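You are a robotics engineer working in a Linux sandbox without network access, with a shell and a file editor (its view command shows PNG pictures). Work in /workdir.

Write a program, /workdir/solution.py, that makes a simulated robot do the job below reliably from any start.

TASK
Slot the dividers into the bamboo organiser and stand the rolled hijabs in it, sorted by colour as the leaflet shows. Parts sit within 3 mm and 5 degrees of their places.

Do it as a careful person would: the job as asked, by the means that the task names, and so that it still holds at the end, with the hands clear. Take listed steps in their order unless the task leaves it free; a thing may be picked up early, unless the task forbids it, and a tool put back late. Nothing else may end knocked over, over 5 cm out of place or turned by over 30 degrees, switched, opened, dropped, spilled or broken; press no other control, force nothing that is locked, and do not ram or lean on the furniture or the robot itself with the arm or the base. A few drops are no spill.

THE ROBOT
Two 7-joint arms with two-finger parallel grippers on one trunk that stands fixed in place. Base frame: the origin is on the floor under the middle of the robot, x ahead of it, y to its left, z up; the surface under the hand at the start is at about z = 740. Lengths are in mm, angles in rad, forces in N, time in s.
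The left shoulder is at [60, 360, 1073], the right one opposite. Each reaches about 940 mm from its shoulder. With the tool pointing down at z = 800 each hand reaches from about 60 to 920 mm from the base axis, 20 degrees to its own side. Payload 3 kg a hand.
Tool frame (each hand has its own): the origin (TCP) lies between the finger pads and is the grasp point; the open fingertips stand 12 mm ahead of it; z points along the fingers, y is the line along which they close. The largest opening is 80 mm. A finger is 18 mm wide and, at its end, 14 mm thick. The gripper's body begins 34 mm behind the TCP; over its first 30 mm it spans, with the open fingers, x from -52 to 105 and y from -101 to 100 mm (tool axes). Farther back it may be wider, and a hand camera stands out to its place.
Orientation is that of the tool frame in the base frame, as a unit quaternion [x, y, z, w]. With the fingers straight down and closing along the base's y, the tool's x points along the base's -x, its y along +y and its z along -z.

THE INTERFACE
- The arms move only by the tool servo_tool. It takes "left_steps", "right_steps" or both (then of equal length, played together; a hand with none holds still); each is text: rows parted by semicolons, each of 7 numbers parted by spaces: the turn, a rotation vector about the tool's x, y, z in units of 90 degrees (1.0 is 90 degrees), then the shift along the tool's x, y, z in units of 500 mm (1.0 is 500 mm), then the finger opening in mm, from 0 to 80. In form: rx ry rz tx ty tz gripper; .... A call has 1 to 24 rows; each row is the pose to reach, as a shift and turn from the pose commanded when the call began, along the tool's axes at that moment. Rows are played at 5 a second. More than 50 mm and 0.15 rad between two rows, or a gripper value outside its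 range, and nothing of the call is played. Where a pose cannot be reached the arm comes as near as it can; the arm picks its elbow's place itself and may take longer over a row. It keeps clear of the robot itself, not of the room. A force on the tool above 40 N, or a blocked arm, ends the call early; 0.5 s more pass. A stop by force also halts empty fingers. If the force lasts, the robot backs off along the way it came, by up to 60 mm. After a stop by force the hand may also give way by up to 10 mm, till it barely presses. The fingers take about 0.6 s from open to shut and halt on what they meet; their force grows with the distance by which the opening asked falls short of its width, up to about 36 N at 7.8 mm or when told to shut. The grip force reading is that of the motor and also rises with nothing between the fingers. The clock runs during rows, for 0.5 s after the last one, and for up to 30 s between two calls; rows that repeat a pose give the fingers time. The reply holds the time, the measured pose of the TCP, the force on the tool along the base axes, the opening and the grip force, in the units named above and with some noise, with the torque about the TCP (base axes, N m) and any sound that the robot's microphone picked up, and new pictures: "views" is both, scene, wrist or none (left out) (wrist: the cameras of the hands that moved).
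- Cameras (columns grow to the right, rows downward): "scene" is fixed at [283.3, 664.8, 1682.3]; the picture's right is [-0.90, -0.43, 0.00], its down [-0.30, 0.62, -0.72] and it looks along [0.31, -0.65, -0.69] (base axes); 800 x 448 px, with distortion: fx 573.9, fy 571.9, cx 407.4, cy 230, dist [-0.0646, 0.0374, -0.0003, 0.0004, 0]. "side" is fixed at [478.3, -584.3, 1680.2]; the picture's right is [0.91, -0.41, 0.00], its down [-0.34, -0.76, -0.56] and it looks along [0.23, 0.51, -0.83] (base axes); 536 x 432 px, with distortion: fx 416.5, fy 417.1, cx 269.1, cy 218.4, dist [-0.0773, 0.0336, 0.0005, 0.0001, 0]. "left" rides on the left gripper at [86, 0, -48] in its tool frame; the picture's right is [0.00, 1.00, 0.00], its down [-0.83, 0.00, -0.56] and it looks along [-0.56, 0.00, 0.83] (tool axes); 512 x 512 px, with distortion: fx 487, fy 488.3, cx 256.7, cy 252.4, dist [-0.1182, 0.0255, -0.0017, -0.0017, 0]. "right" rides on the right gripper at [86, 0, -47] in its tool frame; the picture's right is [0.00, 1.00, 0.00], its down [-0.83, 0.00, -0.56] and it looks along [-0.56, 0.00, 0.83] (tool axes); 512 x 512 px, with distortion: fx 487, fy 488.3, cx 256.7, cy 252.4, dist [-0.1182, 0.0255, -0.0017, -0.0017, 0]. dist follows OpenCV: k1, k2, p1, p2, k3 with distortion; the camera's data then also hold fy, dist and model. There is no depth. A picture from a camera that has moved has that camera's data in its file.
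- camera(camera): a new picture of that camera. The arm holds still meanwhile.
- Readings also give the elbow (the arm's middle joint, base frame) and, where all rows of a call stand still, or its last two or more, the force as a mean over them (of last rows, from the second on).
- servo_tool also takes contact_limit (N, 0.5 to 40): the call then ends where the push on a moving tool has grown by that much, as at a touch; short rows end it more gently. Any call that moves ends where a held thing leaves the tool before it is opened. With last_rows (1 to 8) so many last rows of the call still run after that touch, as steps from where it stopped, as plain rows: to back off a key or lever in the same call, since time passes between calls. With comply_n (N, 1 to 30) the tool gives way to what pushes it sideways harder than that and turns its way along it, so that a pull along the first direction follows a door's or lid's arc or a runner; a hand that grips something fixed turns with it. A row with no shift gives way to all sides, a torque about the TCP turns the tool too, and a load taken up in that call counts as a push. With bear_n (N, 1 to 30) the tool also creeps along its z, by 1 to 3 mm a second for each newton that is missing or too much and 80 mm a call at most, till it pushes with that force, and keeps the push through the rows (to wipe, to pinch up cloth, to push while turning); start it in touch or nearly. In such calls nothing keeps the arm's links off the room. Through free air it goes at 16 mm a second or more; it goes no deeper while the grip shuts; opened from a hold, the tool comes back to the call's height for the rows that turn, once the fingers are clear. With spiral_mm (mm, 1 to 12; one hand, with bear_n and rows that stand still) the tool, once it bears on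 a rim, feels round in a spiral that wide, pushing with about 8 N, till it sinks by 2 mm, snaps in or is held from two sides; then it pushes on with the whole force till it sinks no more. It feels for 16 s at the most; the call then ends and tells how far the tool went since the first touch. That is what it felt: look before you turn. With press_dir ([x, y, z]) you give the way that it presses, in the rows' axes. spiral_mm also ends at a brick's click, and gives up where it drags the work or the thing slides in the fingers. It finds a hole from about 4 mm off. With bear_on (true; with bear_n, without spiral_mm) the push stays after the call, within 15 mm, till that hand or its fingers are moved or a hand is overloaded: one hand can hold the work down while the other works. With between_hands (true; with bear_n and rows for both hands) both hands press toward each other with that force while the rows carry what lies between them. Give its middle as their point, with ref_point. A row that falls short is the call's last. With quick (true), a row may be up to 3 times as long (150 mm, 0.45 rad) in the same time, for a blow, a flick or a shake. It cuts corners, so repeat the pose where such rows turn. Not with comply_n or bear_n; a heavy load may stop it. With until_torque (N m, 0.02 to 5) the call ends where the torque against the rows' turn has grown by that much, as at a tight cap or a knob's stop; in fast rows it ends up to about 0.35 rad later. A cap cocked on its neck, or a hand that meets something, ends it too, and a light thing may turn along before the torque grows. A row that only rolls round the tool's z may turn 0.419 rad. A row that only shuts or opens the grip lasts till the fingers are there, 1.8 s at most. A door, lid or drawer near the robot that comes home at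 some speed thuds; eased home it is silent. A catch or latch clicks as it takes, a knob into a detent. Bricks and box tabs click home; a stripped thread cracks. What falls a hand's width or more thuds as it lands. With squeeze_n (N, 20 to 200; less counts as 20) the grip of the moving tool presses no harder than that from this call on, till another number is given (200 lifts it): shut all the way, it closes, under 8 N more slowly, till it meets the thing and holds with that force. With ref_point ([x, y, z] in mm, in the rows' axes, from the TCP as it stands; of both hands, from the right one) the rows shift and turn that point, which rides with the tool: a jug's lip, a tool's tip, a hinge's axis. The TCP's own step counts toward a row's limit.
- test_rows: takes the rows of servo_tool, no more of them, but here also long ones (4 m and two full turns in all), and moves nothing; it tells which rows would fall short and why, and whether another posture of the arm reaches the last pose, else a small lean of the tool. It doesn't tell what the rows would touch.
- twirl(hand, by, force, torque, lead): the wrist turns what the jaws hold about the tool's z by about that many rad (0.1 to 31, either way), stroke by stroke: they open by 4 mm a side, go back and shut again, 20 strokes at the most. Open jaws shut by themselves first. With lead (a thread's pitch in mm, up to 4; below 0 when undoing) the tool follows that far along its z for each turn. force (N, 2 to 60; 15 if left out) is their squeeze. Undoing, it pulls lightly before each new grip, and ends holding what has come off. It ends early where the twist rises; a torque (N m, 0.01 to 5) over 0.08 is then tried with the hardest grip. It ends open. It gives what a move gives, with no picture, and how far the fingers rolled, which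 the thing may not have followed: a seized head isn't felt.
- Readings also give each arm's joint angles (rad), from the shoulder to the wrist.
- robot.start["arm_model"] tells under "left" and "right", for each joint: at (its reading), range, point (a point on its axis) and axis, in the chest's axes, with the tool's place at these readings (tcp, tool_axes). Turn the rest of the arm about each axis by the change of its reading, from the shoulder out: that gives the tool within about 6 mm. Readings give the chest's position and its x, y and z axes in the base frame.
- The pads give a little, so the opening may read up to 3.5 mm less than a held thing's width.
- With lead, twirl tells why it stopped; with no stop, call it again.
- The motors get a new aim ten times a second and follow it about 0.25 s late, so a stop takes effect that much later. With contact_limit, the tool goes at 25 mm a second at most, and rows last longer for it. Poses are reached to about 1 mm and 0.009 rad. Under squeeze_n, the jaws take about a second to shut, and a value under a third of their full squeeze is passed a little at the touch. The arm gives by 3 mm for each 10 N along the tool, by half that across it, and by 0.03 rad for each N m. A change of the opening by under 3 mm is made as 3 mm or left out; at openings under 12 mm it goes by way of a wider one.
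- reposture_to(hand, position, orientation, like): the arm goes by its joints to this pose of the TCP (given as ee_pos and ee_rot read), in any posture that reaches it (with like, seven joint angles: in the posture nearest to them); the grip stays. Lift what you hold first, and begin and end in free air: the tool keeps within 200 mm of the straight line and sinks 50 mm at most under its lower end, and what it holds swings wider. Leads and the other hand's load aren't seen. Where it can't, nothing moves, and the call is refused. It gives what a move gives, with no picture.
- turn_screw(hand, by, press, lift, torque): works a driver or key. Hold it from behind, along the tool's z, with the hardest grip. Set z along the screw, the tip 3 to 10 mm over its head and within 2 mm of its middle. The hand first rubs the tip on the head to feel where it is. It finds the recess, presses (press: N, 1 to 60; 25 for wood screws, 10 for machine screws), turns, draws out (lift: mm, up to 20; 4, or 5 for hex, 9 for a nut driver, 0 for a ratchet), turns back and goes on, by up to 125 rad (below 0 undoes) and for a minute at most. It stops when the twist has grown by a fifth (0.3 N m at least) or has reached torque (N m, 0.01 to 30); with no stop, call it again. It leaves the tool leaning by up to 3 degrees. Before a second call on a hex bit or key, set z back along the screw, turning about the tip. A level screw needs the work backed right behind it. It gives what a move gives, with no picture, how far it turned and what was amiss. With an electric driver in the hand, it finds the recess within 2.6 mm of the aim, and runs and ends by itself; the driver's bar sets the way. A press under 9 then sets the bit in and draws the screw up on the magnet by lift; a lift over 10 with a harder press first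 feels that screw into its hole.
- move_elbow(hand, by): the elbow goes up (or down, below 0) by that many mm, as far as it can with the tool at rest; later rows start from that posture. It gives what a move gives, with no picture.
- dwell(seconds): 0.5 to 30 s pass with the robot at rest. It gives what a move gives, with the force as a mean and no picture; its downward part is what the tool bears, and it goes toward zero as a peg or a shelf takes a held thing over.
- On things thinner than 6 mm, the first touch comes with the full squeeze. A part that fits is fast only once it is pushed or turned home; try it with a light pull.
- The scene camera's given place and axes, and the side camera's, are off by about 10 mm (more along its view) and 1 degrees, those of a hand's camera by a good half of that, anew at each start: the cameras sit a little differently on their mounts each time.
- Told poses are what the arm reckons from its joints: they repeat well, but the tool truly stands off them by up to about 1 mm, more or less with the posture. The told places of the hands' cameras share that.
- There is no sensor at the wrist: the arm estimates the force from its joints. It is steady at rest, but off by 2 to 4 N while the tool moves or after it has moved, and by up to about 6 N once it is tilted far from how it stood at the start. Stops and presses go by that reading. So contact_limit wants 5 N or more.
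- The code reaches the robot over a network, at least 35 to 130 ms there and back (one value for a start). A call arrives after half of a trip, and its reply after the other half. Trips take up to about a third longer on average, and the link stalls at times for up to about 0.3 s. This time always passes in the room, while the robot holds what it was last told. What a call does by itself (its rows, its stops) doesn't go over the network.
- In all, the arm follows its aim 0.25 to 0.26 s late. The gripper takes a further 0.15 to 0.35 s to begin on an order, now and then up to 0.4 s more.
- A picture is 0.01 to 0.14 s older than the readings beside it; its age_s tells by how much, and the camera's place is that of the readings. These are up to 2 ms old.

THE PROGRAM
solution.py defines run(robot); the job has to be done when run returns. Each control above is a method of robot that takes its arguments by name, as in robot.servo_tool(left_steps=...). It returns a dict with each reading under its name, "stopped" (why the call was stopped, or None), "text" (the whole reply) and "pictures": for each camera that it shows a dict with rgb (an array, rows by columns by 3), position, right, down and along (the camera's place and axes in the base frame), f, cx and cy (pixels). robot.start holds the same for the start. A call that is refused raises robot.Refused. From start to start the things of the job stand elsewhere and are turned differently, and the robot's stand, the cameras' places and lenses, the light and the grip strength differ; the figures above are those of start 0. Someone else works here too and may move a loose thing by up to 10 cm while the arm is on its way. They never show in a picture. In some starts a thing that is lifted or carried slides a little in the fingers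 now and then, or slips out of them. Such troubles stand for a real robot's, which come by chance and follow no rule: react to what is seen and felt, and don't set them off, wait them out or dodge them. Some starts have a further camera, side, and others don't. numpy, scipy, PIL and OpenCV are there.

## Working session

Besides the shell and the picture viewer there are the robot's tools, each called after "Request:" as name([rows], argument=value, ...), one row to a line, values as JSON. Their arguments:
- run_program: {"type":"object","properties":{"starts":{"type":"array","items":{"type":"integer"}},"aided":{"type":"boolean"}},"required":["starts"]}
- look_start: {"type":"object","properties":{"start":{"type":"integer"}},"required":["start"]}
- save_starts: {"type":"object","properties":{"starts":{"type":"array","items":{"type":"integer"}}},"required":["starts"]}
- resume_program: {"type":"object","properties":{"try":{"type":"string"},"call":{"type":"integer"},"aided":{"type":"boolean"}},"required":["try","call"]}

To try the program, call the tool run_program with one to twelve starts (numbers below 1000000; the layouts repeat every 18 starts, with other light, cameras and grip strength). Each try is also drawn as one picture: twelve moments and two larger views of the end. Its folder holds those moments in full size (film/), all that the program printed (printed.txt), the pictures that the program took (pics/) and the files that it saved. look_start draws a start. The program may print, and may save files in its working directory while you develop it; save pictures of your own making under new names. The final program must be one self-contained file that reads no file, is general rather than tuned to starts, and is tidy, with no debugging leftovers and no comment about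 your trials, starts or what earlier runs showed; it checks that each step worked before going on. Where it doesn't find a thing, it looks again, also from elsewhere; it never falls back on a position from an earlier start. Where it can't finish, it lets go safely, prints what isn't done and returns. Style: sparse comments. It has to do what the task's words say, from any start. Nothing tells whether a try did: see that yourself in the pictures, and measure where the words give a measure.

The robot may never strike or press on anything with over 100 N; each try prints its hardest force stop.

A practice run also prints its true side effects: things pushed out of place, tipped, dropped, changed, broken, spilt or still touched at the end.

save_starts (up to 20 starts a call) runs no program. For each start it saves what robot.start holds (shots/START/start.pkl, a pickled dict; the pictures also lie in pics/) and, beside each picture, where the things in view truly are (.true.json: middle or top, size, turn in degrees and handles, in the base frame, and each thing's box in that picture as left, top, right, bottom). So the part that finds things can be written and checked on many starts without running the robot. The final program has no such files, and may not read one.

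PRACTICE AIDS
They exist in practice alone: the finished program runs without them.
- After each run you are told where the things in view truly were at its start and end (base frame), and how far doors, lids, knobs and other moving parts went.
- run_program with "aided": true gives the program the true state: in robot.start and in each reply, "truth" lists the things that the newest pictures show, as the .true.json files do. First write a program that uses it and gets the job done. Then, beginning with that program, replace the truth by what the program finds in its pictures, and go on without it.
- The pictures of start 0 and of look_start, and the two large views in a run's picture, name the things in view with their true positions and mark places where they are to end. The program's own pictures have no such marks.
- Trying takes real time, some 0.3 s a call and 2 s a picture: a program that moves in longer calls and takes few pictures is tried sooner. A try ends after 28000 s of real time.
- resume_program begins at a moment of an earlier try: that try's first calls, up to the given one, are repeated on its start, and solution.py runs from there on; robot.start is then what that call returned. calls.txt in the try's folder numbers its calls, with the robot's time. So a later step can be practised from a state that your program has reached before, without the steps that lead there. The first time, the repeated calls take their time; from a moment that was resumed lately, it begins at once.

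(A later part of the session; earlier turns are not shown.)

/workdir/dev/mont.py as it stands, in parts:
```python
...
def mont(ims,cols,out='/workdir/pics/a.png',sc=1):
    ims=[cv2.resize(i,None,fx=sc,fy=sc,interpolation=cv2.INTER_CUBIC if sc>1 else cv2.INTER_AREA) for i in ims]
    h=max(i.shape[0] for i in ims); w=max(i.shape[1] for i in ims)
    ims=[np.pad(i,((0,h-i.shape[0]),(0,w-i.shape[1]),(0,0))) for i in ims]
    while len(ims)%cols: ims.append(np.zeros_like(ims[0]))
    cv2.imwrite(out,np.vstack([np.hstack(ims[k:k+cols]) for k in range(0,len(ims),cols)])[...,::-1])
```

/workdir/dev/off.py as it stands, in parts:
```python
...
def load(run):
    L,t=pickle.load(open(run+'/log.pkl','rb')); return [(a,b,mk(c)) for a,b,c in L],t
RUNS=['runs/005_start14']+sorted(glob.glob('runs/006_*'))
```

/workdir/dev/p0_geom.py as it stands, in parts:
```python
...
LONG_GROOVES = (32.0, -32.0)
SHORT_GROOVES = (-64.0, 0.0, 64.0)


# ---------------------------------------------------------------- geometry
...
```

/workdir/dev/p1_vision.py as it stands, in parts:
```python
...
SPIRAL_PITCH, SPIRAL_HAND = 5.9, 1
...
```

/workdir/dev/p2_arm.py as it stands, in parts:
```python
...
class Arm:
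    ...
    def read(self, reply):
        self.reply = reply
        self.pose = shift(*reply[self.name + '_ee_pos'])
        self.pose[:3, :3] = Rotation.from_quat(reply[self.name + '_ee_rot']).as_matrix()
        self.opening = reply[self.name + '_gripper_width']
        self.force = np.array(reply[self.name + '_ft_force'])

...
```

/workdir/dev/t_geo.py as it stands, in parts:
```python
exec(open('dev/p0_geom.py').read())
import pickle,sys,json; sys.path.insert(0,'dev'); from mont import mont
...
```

```bash
cd /workdir/dev; cat p1_vision.py
```

```text
# ---------------------------------------------------------------- the things

class Tray(Solid):
    """x runs along the rows and the label is on the -y wall."""

    def __init__(self, pose):
        super().__init__(pose, TRAY_HALF)
        self.dividers = []

    def edges(self, eye):
        hx, hy, hz = TRAY_HALF
        lines = []
        for s, inset in itertools.product((-1, 1), (0, WALL)):
            lines += [[(9 - hx, s * (hy - inset), hz), (hx - 9, s * (hy - inset), hz)],
                      [(s * (hx - inset), 9 - hy, hz), (s * (hx - inset), hy - 9, hz)]]
        for place, half in self.dividers:
            for s in (-2, 2):
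                lines += [carry(place, [(x + 7, s, half[2]), (x + 57, s, half[2])])
                          for x in np.arange(-half[0] - 1, half[0] - 9, 64)]
        return along_lines(lines, 5)

    def parts(self):
        hx, hy, hz = TRAY_HALF
        walls = [Solid(self.pose @ shift(0, s * (hy - WALL / 2)), (hx, WALL / 2, hz)) for s in (-1, 1)]
        walls += [Solid(self.pose @ shift(s * (hx - WALL / 2)), (WALL / 2, hy, hz)) for s in (-1, 1)]
        return walls + [Solid(self.pose @ place, half) for place, half in self.dividers]

    def covers(self, point, margin=0.0):
        return bool((np.abs(carry(inv(self.pose), point)[:2]) < TRAY_HALF[:2] + margin).all())


class Divider(Solid):
    """x runs along it; a long one has its notches on top, a short one below."""

    def __init__(self, pose, is_long):
        super().__init__(pose, LONG_HALF if is_long else SHORT_HALF)
        self.is_long = is_long
        self.lowest_seen = -15.0

    def edges(self, eye):
        hx, hy, hz = self.half
        eye = carry(inv(self.pose), eye)
        near = hy if eye[1] > 0 else -hy
        cuts = [-hx - 2.5, *(SHORT_GROOVES if self.is_long else ()), hx + 2.5]
        lines = []
        for a, b in zip(cuts, cuts[1:]):
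            lines += [[(a + 6, y, hz), (b - 6, y, hz)] for y in (-hy, hy)]
        points, tangents = along_lines(lines, 5)
        if abs(eye[1]) > 25:
            lines = [[(x, near, self.lowest_seen), (x, near, hz - 5)] for x in (-hx, hx)]
            for x in (-2.5, 2.5):
                lines += ([[(n + x, near, 1), (n + x, near, hz - 5)] for n in SHORT_GROOVES] if self.is_long
                          else [[(n + x, near, -15), (n + x, near, -1)] for n in LONG_GROOVES])
            more = along_lines(lines, 3)
        else:
            ends = [x for a, b in zip(cuts, cuts[1:]) for x in (a + 4.5, b - 4.5)]
            more = along_lines([[(x, -0.9, hz), (x, 0.9, hz)] for x in ends], 0.3)
        return np.vstack([points, more[0]]), np.vstack([tangents, more[1]])


class Roll(Solid):
    def __init__(self, pose, colour=None):
        super().__init__(pose, ROLL_HALF, True)
        self.colour = colour

    @property
    def top(self):
        return carry(self.pose, (0, 0, ROLL_HALF[2]))


# ---------------------------------------------------------------- fitting edges

def visible_edges(view, thing, others):
    points, tangents = thing.edges(view.eye)
    seen = view.sees(carry(thing.pose, points), others)
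    return points[seen], tangents[seen]


def search_edges(views, thing, ranges, others=()):
    """Moves the thing to the best of a grid of small offsets; ranges: {twist index: values}."""
    offsets = np.array(list(itertools.product(*ranges.values())), np.float32)
    score = np.zeros(len(offsets))
    for view in views:
        points, tangents = visible_edges(view, thing, others)
        if len(points) < 5:
            continue
        pixels, normals = view.normals(carry(thing.pose, points), tangents @ thing.pose[:3, :3].T)
        slopes = [((view.project(carry(thing.pose @ twist(np.eye(6)[k] * 1e-3), points)) - pixels)
                   * normals).sum(1) * 1e3 for k in ranges]
        moved = offsets @ np.array(slopes, np.float32)
        reach = min(np.ceil(np.abs(moved).max()), 120)
        strength = np.sqrt(np.minimum(view.edge_profiles(pixels, normals, reach)[1], 6))
        index = np.clip(np.rint(2 * (moved + reach)), 0, strength.shape[1] - 1).astype(np.int32)
        score += strength[np.arange(len(points)), index].sum(1)
    step = np.zeros(6)
    step[list(ranges)] = offsets[score.argmax()]
    thing.pose = thing.pose @ twist(step)


def match_edges(view, thing, others, reach):
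    points, tangents = visible_edges(view, thing, others)
    if not len(points):
        return points, np.zeros((0, 2)), np.zeros((0, 2)), np.zeros(0, bool)
    return (points, *view.find_edges(carry(thing.pose, points), tangents @ thing.pose[:3, :3].T, reach))


def edge_gaps(view, pose, match, camera=None):
    points, pixels, normals, found = match
    return ((view.project(carry(pose, points), camera) - pixels) * normals).sum(1)[found]


def fit_edges(views, thing, slack, others=(), reaches=(3.5, 2.5)):
    """Refines the thing's pose; slack is its leeway per twist index (0: fixed).

    Returns the share of its visible outline that the pictures bear out, and how much was visible."""
    slack = np.array(slack, float)
    first, x = thing.pose, np.zeros(6)
    for reach in reaches:
        matches = [match_edges(view, thing, others, reach) for view in views]

        def gaps(x):
            pose = first @ twist(x * slack)
            return np.concatenate([edge_gaps(v, pose, m) for v, m in zip(views, matches)] + [x * 0.5])

        x = least_squares(gaps, x, loss='cauchy', f_scale=0.6, diff_step=None, max_nfev=25).x
        thing.pose = first @ twist(x * slack)
    visible = sum(len(m[0]) for m in matches)
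    return (np.abs(gaps(x)[:-6]) < 1.2).sum() / max(visible, 1), visible


def span(half, step):
    return np.arange(-round(half / step), round(half / step) + 1) * step


FLAT = (5, 5, 0, 0, 0, 0.05)


def calibrate(whole, partial, tray):
    """Where a hand's camera truly sits, from views of the whole tray and of parts of it.

    Also gives the least share of the rim that agrees in a view of the whole."""
    views = whole + partial
    copies = [Tray(tray.pose) for _ in views]

    def poses(x):
        return tray.pose @ twist([x[0], x[1], 0, 0, 0, x[2] / 100]), twist(x[3:] * [5, 5, 7, 0.009, 0.009, 0.009])

    def gaps(x):
        pose, mount = poses(x)
        seen = np.concatenate([edge_gaps(v, pose, m, v.told @ mount) for v, m in zip(views, matches)])
        return np.r_[np.sign(seen) * np.sqrt(np.log1p(seen ** 2)), 1.5 * x[3:]]

    x = np.zeros(9)
    for wide, used in ((15, whole), (6, views), (3, views)):
        grid = span(wide, wide / 10)
        for view, copy in zip(used, copies):
            search_edges([view], copy, {0: grid, 1: grid, 2: grid[::2] * (view in whole),
                                        5: span(wide / 500, wide / 1500)})
            fit_edges([view], copy, (3, 3, 3, 0.004, 0.004, 0.02))
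        matches = [match_edges(view, copy, (), 2.5) for view, copy in zip(used, copies)]
        x = least_squares(gaps, x).x
        pose, mount = poses(x)
        for view, copy in zip(views, copies):
            view.pose, copy.pose = view.told @ mount, pose
    tray.pose = pose
    return mount, min((np.abs(edge_gaps(v, pose, m)) < 2).sum() / max(len(m[0]), 1) for v, m in zip(whole, matches))


# ---------------------------------------------------------------- finding things

def yellowness(rgb):
    return np.log((rgb[..., 0] + rgb[..., 1]) / 2 + 8) - np.log(rgb[..., 2] + 8)


def edge_field(views, xs, ys, blur, weight=None):
    """Edges at the rim's height, as doubled-angle vectors averaged over the views."""
    total, count = np.zeros((len(ys), len(xs), 2), np.float32), np.zeros((len(ys), len(xs)), np.float32)
    for view in views:
        flat, valid = view.flatten(shift(z=RIM), xs, ys)
        level = cv2.GaussianBlur(np.log(flat + 30), (0, 0), blur)
        gx, gy = cv2.Sobel(level, cv2.CV_32F, 1, 0), cv2.Sobel(level, cv2.CV_32F, 0, 1)
        field = np.dstack([(gx * gx - gy * gy).sum(2), (2 * gx * gy).sum(2)])
        size = np.linalg.norm(field, axis=2) + 1e-9
        gain = np.sqrt(size) / (np.sqrt(size) + 0.5) / size * valid
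        total += field * (gain if weight is None else gain * weight(flat))[..., None]
        count += valid
    return total / np.maximum(count, 1.5 if len(views) > 1 else 1)[..., None]


def scan_lines(field, xs, ys, yaws, lines):
    """Best score and heading at each grid point for a pattern of (axis, along, across, half length, weight)."""
    res = xs[1] - xs[0]
    h, w = field.shape[:2]
    size = int(np.hypot(h, w))
    best, best_yaw = np.full((h, w), -1, np.float32), np.zeros((h, w), np.float32)
    for yaw in yaws:
        M = cv2.getRotationMatrix2D((w / 2, h / 2), float(yaw), 1)
        M[:, 2] += (size - w) / 2, (size - h) / 2
        double = np.radians(2 * yaw)
        turned = cv2.warpAffine(field @ np.float32([-np.cos(double), -np.sin(double)]), M, (size, size))
        score, sums = np.zeros_like(turned), {}
        for axis, along, across, half, weight in lines:
            if (axis, half) not in sums:
                n = 2 * int(half / res) + 1
                sums[axis, half] = cv2.blur(turned, (1, n) if axis else (n, 1)) * (-1 if axis else 1)
            move = (along, across) if axis else (across, along)
            score += weight * np.roll(sums[axis, half], [-int(round(v / res)) for v in move], (0, 1))
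        score = cv2.warpAffine(score, M, (w, h), flags=cv2.INTER_LINEAR | cv2.WARP_INVERSE_MAP)
        best_yaw[score > best] = yaw
        best = np.maximum(best, score)
    return best, best_yaw


def find_tray(views):
    xs, ys = np.arange(200, 1000, 3.0), np.arange(-500, 500, 3.0)

    def wood(flat):
        return np.clip(3 * (cv2.dilate(yellowness(flat), np.ones((3, 3))) - 0.3), 0.1, 1)

    hx, hy = TRAY_HALF[:2] - WALL / 2
    lines = [(0, 0, s * hy, hx, 0.25) for s in (-1, 1)] + [(1, 0, s * hx, hy, 0.25) for s in (-1, 1)]
    field = cv2.GaussianBlur(edge_field(views, xs, ys, 0.5, wood), (0, 0), 1)
    score, yaw = scan_lines(field, xs, ys, np.arange(0, 180, 1.5), lines)
    i, j = np.unravel_index(score.argmax(), score.shape)
    return Tray(shift(xs[j], ys[i], TABLE + TRAY_HALF[2]) @ turn('z', yaw[i, j])), score[i, j]


def label_evidence(views, tray, others):
    """For the -y and the +y wall: how unlike bamboo the label's place is; None where unseen."""
    evidence = []
    for half_turn in (0, 180):
        wall = tray.pose @ turn('z', half_turn) @ shift(0, -TRAY_HALF[1] - 1, 3)
        patches = [carry(wall, [(x, 0, z) for x in xs for z in (-6, -3, 0, 3, 6)])
                   for xs in (range(-30, 31, 4), [*range(-90, -50, 4), *range(50, 90, 4)])]
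        values = []
        for view in views:
            facing = unit(view.eye - wall[:3, 3]) @ -wall[:3, 1]
            seen = [p[view.sees(p, others)] for p in patches]
            if facing > 0.15 and min(map(len, seen)) > 25:
                label, beside = (np.median(yellowness(view.sample(view.project(p)))) for p in seen)
                values.append(beside - label)
        evidence.append(np.median(values) if values else None)
    return evidence


def find_dividers(views, is_long, count, tray, others):
    """Standing dividers of one kind outside the tray, the best first."""
    xs, ys = np.arange(560, 960, 1.0), np.arange(-480, 480, 1.0)
    half = (LONG_HALF if is_long else SHORT_HALF)[0]
    lines = [(0, 0, s * 2, half - 2, 0.5) for s in (-1, 1)] + [(0, 0, s * 6, half - 2, -0.15) for s in (-1, 1)]
    lines += [(0, e * (half + 8), s * 2, 6, -0.05) for s in (-1, 1) for e in (-1, 1)]
    field = edge_field(views, xs, ys, 0.6)
    grid = np.stack([*np.meshgrid(xs, ys), np.full(field.shape[:2], RIM - 5)], -1)
    field[tray.distance(grid) < 5] = 0
    score, yaw = scan_lines(field, xs, ys, np.arange(55, 126, 1.0), lines)
    found = []
    for _ in range(count + 5):
        i, j = np.unravel_index(score.argmax(), score.shape)
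        divider = Divider(shift(xs[j], ys[i], RIM - LONG_HALF[2]) @ turn('z', yaw[i, j]), is_long)
        divider.score = score[i, j]
        score[(np.abs(carry(inv(divider.pose), grid)[..., :2]) < (half, 14)).all(-1)] = -1
        search_edges(views, divider, {0: span(12, 0.5), 1: span(1.5, 0.5)}, others)
        divider.share = fit_edges(views, divider, FLAT, others)[0]
        found.append(divider)
    return sorted(found, key=lambda d: -d.score * d.share)


def spiral_match(flat, res):
    """How well each pixel of a flattened picture does as the middle of a roll's spiral."""
    grey = np.log(flat.max(2) + 6)
    ripple = cv2.GaussianBlur(grey, (0, 0), 0.5 / res) - cv2.GaussianBlur(grey, (0, 0), 2.0 / res)
    typical = np.sqrt(cv2.GaussianBlur(ripple ** 2, (0, 0), 3.0 / res))
    ripple /= typical + 0.004
    x, y = np.meshgrid(span(20, res), span(20, res))
    radius = np.hypot(x, y)
    disc = (radius < 19.5) & (radius > 2)
    phase = 2 * np.pi * radius / SPIRAL_PITCH + SPIRAL_HAND * np.arctan2(y, x)
    parts = [cv2.filter2D(ripple, -1, (disc * wave(phase) / disc.sum()).astype(np.float32))
             for wave in (np.cos, np.sin)]
    return np.hypot(*parts) * np.sqrt(2)


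SPIRAL_PITCH, SPIRAL_HAND = 5.9, 1


def find_tops(view, z, middle, half, res=1.0, least=0.45):
    """Tops of standing rolls at height z round a point: (position, match, colour), the best first."""
    xs, ys = middle[0] + span(half + 22, res), middle[1] + span(half + 22, res)
    flat, valid = view.flatten(shift(z=z), xs, ys)
    n = 2 * int(13 / res) + 1
    match = spiral_match(flat, res) * cv2.erode(valid.astype(np.uint8), np.ones((n, n)), borderValue=0)
    peaks = np.argwhere((match == cv2.dilate(match, np.ones((2 * n, 2 * n)))) & (match > least))
    tops = []
    for i, j in peaks:
        near = match[i - 1:i + 2, j - 1:j + 2]
        di, dj = (0.5 * (a - c) / min(a - 2 * b + c, -1e-6) for a, b, c in (near[:, 1], near[1]))
        patch = flat[i - n // 2:i + n // 2 + 1, j - n // 2:j + n // 2 + 1].reshape(-1, 3)
        tops.append((np.array([xs[j] + dj * res, ys[i] + di * res, z]), match[i, j], patch.mean(0)))
    return sorted(tops, key=lambda top: -top[1])


def find_leaflet(views):
    """The leaflet's leaning face as a slab, from its print seen in several views."""
    sift = cv2.SIFT_create(1500)
    features = [sift.detectAndCompute(v.rgb.mean(2).astype(np.uint8), None) for v in views]
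    points = []
    for (a, (keys_a, desc_a)), (b, (keys_b, desc_b)) in itertools.combinations(zip(views, features), 2):
        if min(len(keys_a), len(keys_b)) < 2:
            continue
        for m, n in cv2.BFMatcher().knnMatch(desc_a, desc_b, 2):
            if m.distance < 0.75 * n.distance:
                rays = np.c_[a.rays(keys_a[m.queryIdx].pt)[0], -b.rays(keys_b[m.trainIdx].pt)[0]]
                depth = np.linalg.lstsq(rays, b.eye - a.eye, rcond=None)[0]
                if np.linalg.norm(rays @ depth - b.eye + a.eye) < 2 and -rays[:, 0] @ rays[:, 1] < 0.99:
                    points.append(a.eye + depth[0] * rays[:, 0])
    points = np.array(points).reshape(-1, 3)
    points = points[(points[:, 2] > TABLE + 10) & (np.abs(points[:, 0] - 950) < 250)]
    if len(points) < 20:
        return None
    design = np.c_[np.ones(len(points)), points[:, 1], points[:, 2] - TABLE]
    best, random = np.zeros(len(points), bool), np.random.default_rng(0)
    for _ in range(400):
        three = random.choice(len(points), 3, replace=False)
        plane = np.linalg.lstsq(design[three], points[three, 0], rcond=None)[0]
        near = np.abs(design @ plane - points[:, 0]) < 2.5
        if abs(plane[1]) < 0.6 and 0.1 < plane[2] < 1.2 and near.sum() > best.sum():
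            best = near
    if best.sum() < 20:
        return None
    foot, sideways, back = np.linalg.lstsq(design[best], points[best, 0], rcond=None)[0]
    pose = (shift(foot, 0, TABLE) @ turn('z', -np.degrees(np.arctan(sideways)))
            @ turn('y', np.degrees(np.arctan(back / np.hypot(1, sideways)))) @ shift(50))
    return Solid(pose, (50, 1000, 400))
```

```bash
cd /workdir/dev; cat p2_arm.py; cat e4.py; cat off.py; cat t1.py; cat t2.py; cat mont.py
```

```text
# ---------------------------------------------------------------- the arms

FLIP = np.diag([-1.0, 1.0, -1.0, 1.0])


def tool(at, yaw=0.0, pitch=0.0, lean=0.0):
    """Fingers down; pitch tips them away from the camera, lean towards one finger."""
    return shift(*at) @ turn('z', yaw) @ turn('x', lean) @ turn('y', -pitch) @ FLIP


def hand_points(opening):
    """Points over the hand's lower surface, in the tool frame."""
    def patch(xs, ys, zs):
        return np.array(list(itertools.product(xs, ys, zs)), float)

    across = np.linspace(-1, 1, 5)
    inner = opening / 2
    fingers = np.vstack([patch(9.5 * across, [inner, inner + 7, inner + 14], [12, 4, -4]),
                         patch(11 * across[::2], [inner + 20], [-12]),
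                         patch(11 * across[::2], [inner + 26], [-21])])
    body = np.vstack([patch(18 * across, np.linspace(-92, 92, 19), [-33]),
                      patch(21 * across, [-102, 102], [-43, -62]),
                      patch([-24, 24], np.linspace(-100, 100, 11), [-62]),
                      patch([-52, -40, -29], [-22, 0, 22], [-39]),
                      patch([-52], [-22, 0, 22], [-60, -82]),
                      patch([92], [-13, 0, 13], [-41]), patch([73], [-13, 13], [-54]),
                      patch([112], [-13, 13], [-64])])
    return np.vstack([fingers, fingers * [1, -1, 1]]), body


class Arm:
    def __init__(self, robot, name):
        self.robot, self.name = robot, name
        self.side = 1 if name == 'left' else -1
        model = robot.start['arm_model'][name]
        chest = shift(*robot.start['chest position'])
        chest[:3, :3] = np.array(robot.start['chest axes']).T
        joints = carry(chest, model['point'])
        self.shoulder = joints[0]
        self.span = np.linalg.norm(joints[3] - joints[0]) + np.linalg.norm(joints[5] - joints[3])
        self.read(robot.start)
        wrist = carry(inv(self.pose), joints[5])
        self.wrist_back, self.wrist_out = -wrist[2], np.hypot(wrist[0], wrist[1])
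        self.aim = self.pose
        self.grip = min(self.opening, 80.0)
        picture = robot.start['pictures'].get(name) or robot.camera(camera=name)['pictures'][name]
        exact = self.pose.copy()
        exact[:3, :3] = Rotation.from_matrix(chest[:3, :3] @ np.array(model['tool_axes']).T).as_matrix()
        self.camera = inv(exact) @ View(picture).told
        self.mount = np.eye(4)
        self.reply = robot.start

    def read(self, reply):
        self.reply = reply
        self.pose = shift(*reply[self.name + '_ee_pos'])
        self.pose[:3, :3] = Rotation.from_quat(reply[self.name + '_ee_rot']).as_matrix()
        self.opening = reply[self.name + '_gripper_width']
        self.force = np.array(reply[self.name + '_ft_force'])

    def roll(self, pose):
        """The wrist's last joint at this pose, in degrees."""
        out = pose[:3, 3] - self.wrist_back * pose[:3, 2] - self.shoulder
        bearing = np.degrees(np.arctan2(out @ pose[:3, 1], -out @ pose[:3, 0]))
        return wrap(45 - self.side * bearing) - 45

    def spare_reach(self, pose):
        """By how many mm the arm could stretch further; below 0 the pose is out of reach."""
        out = pose[:3, 3] - self.wrist_back * pose[:3, 2] - self.shoulder
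        axial = out @ pose[:3, 2]
        stretch = np.hypot(axial, np.sqrt(max(out @ out - axial ** 2, 0)) - self.wrist_out)
        if not -195 < self.roll(pose) < 108:
            return -100.0
        return min(self.span - stretch, stretch - 250)

    def between(self, a, b, step):
        """Poses from a to b; the hand turns the way round that the wrist allows."""
        def yaw(pose):
            level = pose[:3, :3] @ FLIP[:3, :3]
            return np.degrees(np.arctan2(level[1, 0] - level[0, 1], level[0, 0] + level[1, 1]))

        swing = wrap(yaw(b) - yaw(a))
        swing += 360 * round((self.side * (self.roll(b) - self.roll(a)) - swing) / 360)
        rest = Rotation.from_matrix(a[:3, :3].T @ turn('z', -swing)[:3, :3] @ b[:3, :3]).as_rotvec()
        angle = np.hypot(np.radians(swing), np.linalg.norm(rest))
        n = int(max(1, np.ceil(np.linalg.norm(b[:3, 3] - a[:3, 3]) / step), np.ceil(angle / 0.125)))
        poses = []
        for k in np.arange(1, n + 1) / n:
            pose = turn('z', k * swing) @ a @ twist([0, 0, 0, *(k * rest)])
            pose[:3, 3] = a[:3, 3] + k * (b[:3, 3] - a[:3, 3])
            poses.append(pose)
        return poses

    def rows(self, poses):
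        steps = [untwist(inv(self.aim) @ pose) for pose in poses]
        return ';'.join(' '.join('%.6f' % v for v in (*(s[3:] / (np.pi / 2)), *(s[:3] / 500), self.grip))
                        for s in steps)

    def move(self, *stops, grip=None, step=45.0, rest=0, **options):
        """Goes through the given poses; False where the arm was stopped or fell short."""
        if grip is not None:
            self.grip = float(np.clip(grip, 0, 80))
        poses = [self.aim]
        for stop in stops:
            poses += self.between(poses[-1], stop, step)
        poses = poses[1:] + [poses[-1]] * (rest if stops else max(rest, 1))
        while poses:
            batch, poses = poses[:22], poses[22:]
            self.read(self.robot.servo_tool(**{self.name + '_steps': self.rows(batch)}, **options))
            self.aim = batch[-1]
            miss = apart(self.pose, self.aim)
            if self.reply['stopped'] or 'short' in self.reply['text'] or miss[0] > 8 or miss[1] > 4:
                self.aim = self.pose
                return False
        return True

    def look(self):
        view = View(self.robot.camera(camera=self.name)['pictures'][self.name], self.mount)
        view.tool = view.told @ inv(self.camera)
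        for s in (-1, 1):
            view.blockers += [Solid(view.tool @ shift(0, s * (self.opening / 2 + 8), 3), (10, 8, 10)),
                              Solid(view.tool @ shift(0, s * (self.opening / 2 + 14), -20), (13, 13, 15))]
        return view
import pickle
def run(robot):
    arms=[Arm(robot,'left'),Arm(robot,'right')]; LOG=[]
    t=[x for x in robot.start['truth'] if x['name']=='bamboo organiser'][0]; cx,cy=t['centre'][:2]
    def view(a,tag,target,yaw,pitch,dist):
        T=tool((0,0,0),yaw,pitch); C=T@a.camera
        T[:3,3]=np.array(target)-dist*C[:3,2]-C[:3,3]
        ok=a.move(T,rest=1); v=a.look(); v.rgb=v.rgb.astype('u1'); LOG.append((a.name,tag,v.__dict__|{'blockers':[(b.pose,b.half) for b in v.blockers]}))
        if not ok: print(a.name,tag,np.round(T[:3,3]),round(a.spare_reach(T)),round(a.roll(T)),a.reply['text'][-300:])
    park=lambda a: a.move(tool((380,a.side*430,1080)))
    park(arms[1])
    for a in arms:
        s=a.side
        view(a,'find',(600,s*30,804),0,-12,440)
        view(a,'cal',(cx,cy,804),s*55,-15,340)
        view(a,'cal',(cx,cy,804),0,8,330)
        view(a,'cal',(cx,cy,804),-s*60,-20,340)
        view(a,'cal',(cx,cy,804),-s*125,-5,350)
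        view(a,'rack',(cx+210,cy+s*130,804),0,0,330)
        view(a,'roll',(cx+110,cy+s*260,832),0,-20,370)
        view(a,'roll',(cx-130,cy+s*250,832),0,-25,370)
        park(a)
    pickle.dump((LOG,robot.start['truth']),open('log.pkl','wb'))
for f in ('p0_geom','p1_vision','p2_arm'): exec(compile(open(f'/workdir/dev/{f}.py').read(),f,'exec'))
import pickle,sys,glob,time; sys.path.insert(0,'/workdir/dev'); from mont import mont
np.set_printoptions(precision=2,suppress=True,linewidth=200)
def mk(d):
    v=View.__new__(View); v.__dict__.update(d); v.rgb=v.rgb.astype('f4'); v.blockers=[b if isinstance(b,Solid) else Solid(*b) for b in v.blockers]; return v
def load(run):
    L,t=pickle.load(open(run+'/log.pkl','rb')); return [(a,b,mk(c)) for a,b,c in L],t
RUNS=['runs/005_start14']+sorted(glob.glob('runs/006_*'))
exec(open('dev/off.py').read())
CAL={}
for run in RUNS:
    L,truth=load(run); t=[x for x in truth if x['name']=='bamboo organiser'][0]; T=shift(*t['centre'])@turn('z',t['yaw'])@shift(0,1,0)
    for arm in ('left','right'):
        t0=time.time(); tray,sc=find_tray([v for a,b,v in L if a==arm and b=='find']); c=tray.at-T[:3,3]; t1=time.time()
        mount,share=calibrate([v for a,b,v in L if a==arm and b=='cal'],[v for a,b,v in L if a==arm and b!='cal'],tray)
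        CAL[run,arm]=mount,tray.pose
        for a,b,v in L:
            if a==arm: v.pose=v.told@mount
        print(run[5:],arm,'coarse',c[:2],round(sc,2),'fine',(tray.at-T[:3,3])[:2],round(wrap(heading(tray.pose)-t['yaw'],180),2),'share',round(share,2),untwist(mount)*[1,1,1,57,57,57],np.array([t1-t0,time.time()-t1]))
pickle.dump(CAL,open('dev/cal.pkl','wb'))
exec(open('dev/off.py').read())
CAL=pickle.load(open('dev/cal.pkl','rb'))
def cal(run):
    L,truth=load(run)
    for a,b,v in L: v.pose=v.told@CAL[run,a][0]
    return L,truth
if __name__=='__main__':
  L,truth=cal(RUNS[0]); v=L[6][2]
  for SPIRAL_HAND in (1,-1):
    for SPIRAL_PITCH in (5.5,5.7,5.9,6.1,6.3):
        print(SPIRAL_HAND,SPIRAL_PITCH,np.array([t[1] for t in find_tops(v,832,(650,150),250,least=.2)])[:9])
import sys,pickle,cv2,numpy as np
def mont(ims,cols,out='/workdir/pics/a.png',sc=1):
    ims=[cv2.resize(i,None,fx=sc,fy=sc,interpolation=cv2.INTER_CUBIC if sc>1 else cv2.INTER_AREA) for i in ims]
    h=max(i.shape[0] for i in ims); w=max(i.shape[1] for i in ims)
    ims=[np.pad(i,((0,h-i.shape[0]),(0,w-i.shape[1]),(0,0))) for i in ims]
    while len(ims)%cols: ims.append(np.zeros_like(ims[0]))
    cv2.imwrite(out,np.vstack([np.hstack(ims[k:k+cols]) for k in range(0,len(ims),cols)])[...,::-1])
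```

```bash
cd /workdir; python3 - <<'E'
import re
s=open('dev/p1_vision.py').read()
s=s.replace("SPIRAL_PITCH, SPIRAL_HAND = 5.9, 1\n\n\n","").replace("SPIRAL_PITCH + SPIRAL_HAND * np.arctan2(y, x)","SPIRAL_PITCH - np.arctan2(y, x)")
open('dev/p1_vision.py','w').write(s)
s=open('dev/p0_geom.py').read()
s=s.replace("SHORT_GROOVES = (-64.0, 0.0, 64.0)\n","SHORT_GROOVES = (-64.0, 0.0, 64.0)\nSPIRAL_PITCH = 5.8\n")
open('dev/p0_geom.py','w').write(s)
E
cat > dev/t2.py <<'E'
exec(open('dev/off.py').read())
CAL=pickle.load(open('dev/cal.pkl','rb'))
def cal(run):
    L,truth=load(run)
    for a,b,v in L: v.pose=v.told@CAL[run,a][0]
    return L,truth
E
cat > dev/t3.py <<'E'
exec(open('dev/t2.py').read())
L,truth=cal(RUNS[0])
for t in truth: print(t)
E
python3 dev/t3.py; python3 - <<'E'
import os; os.chdir('/workdir')
exec(open('dev/t2.py').read())
L,truth=cal(RUNS[0])
mont([v.rgb.astype('u1') for a,b,v in L],4,sc=.75)
E
```

```text
{'name': 'bamboo organiser', 'centre': [566.0, -131.0, 772.0], 'size': [268.0, 206.0, 64.0], 'yaw': -11.0, 'tilt': 0, 'foot_top_z': [740.0, 804.0]}
{'name': 'long divider', 'centre': [817.0, 4.0, 775.0], 'size': [254.0, 4.0, 58.0], 'yaw': -92.0, 'tilt': 0, 'foot_top_z': [746.0, 804.0]}
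{'name': 'long divider', 'centre': [852.0, 3.0, 775.0], 'size': [254.0, 4.0, 58.0], 'yaw': -92.0, 'tilt': 0, 'foot_top_z': [746.0, 804.0]}
{'name': 'short divider', 'centre': [792.0, -260.0, 775.0], 'size': [190.0, 4.0, 58.0], 'yaw': -90.0, 'tilt': 0, 'foot_top_z': [746.0, 804.0]}
{'name': 'short divider', 'centre': [827.0, -260.0, 775.0], 'size': [190.0, 4.0, 58.0], 'yaw': -90.0, 'tilt': 0, 'foot_top_z': [746.0, 804.0]}
{'name': 'short divider', 'centre': [862.0, -260.0, 775.0], 'size': [190.0, 4.0, 58.0], 'yaw': -90.0, 'tilt': 0, 'foot_top_z': [746.0, 804.0]}
{'name': 'rolled hijab', 'centre': [660.0, -309.0, 786.0], 'size': [48.0, 48.0, 92.0], 'yaw': 16.0, 'tilt': 0, 'foot_top_z': [740.0, 832.0]}
{'name': 'rolled hijab', 'centre': [453.0, 109.0, 786.0], 'size': [48.0, 48.0, 92.0], 'yaw': -38.0, 'tilt': 0, 'foot_top_z': [740.0, 832.0]}
{'name': 'rolled hijab', 'centre': [645.0, -440.0, 786.0], 'size': [48.0, 48.0, 92.0], 'yaw': -130.0, 'tilt': 0, 'foot_top_z': [740.0, 832.0]}
{'name': 'rolled hijab', 'centre': [644.0, 178.0, 786.0], 'size': [48.0, 48.0, 92.0], 'yaw': -179.0, 'tilt': 0, 'foot_top_z': [740.0, 832.0]}
{'name': 'rolled hijab', 'centre': [743.0, 103.0, 786.0], 'size': [48.0, 48.0, 92.0], 'yaw': 62.0, 'tilt': 0, 'foot_top_z': [740.0, 832.0]}
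{'name': 'rolled hijab', 'centre': [378.0, -332.0, 786.0], 'size': [48.0, 48.0, 92.0], 'yaw': -124.0, 'tilt': 0, 'foot_top_z': [740.0, 832.0]}
{'name': 'rolled hijab', 'centre': [764.0, 200.0, 786.0], 'size': [48.0, 48.0, 92.0], 'yaw': 171.0, 'tilt': 0, 'foot_top_z': [740.0, 832.0]}
{'name': 'rolled hijab', 'centre': [832.0, -416.0, 786.0], 'size': [48.0, 48.0, 92.0], 'yaw': 155.0, 'tilt': 0, 'foot_top_z': [740.0, 832.0]}
{'name': 'rolled hijab', 'centre': [515.0, -317.0, 786.0], 'size': [48.0, 48.0, 92.0], 'yaw': -12.0, 'tilt': 0, 'foot_top_z': [740.0, 832.0]}
{'name': 'rolled hijab', 'centre': [570.0, 91.0, 786.0], 'size': [48.0, 48.0, 92.0], 'yaw': 7.0, 'tilt': 0, 'foot_top_z': [740.0, 832.0]}
```

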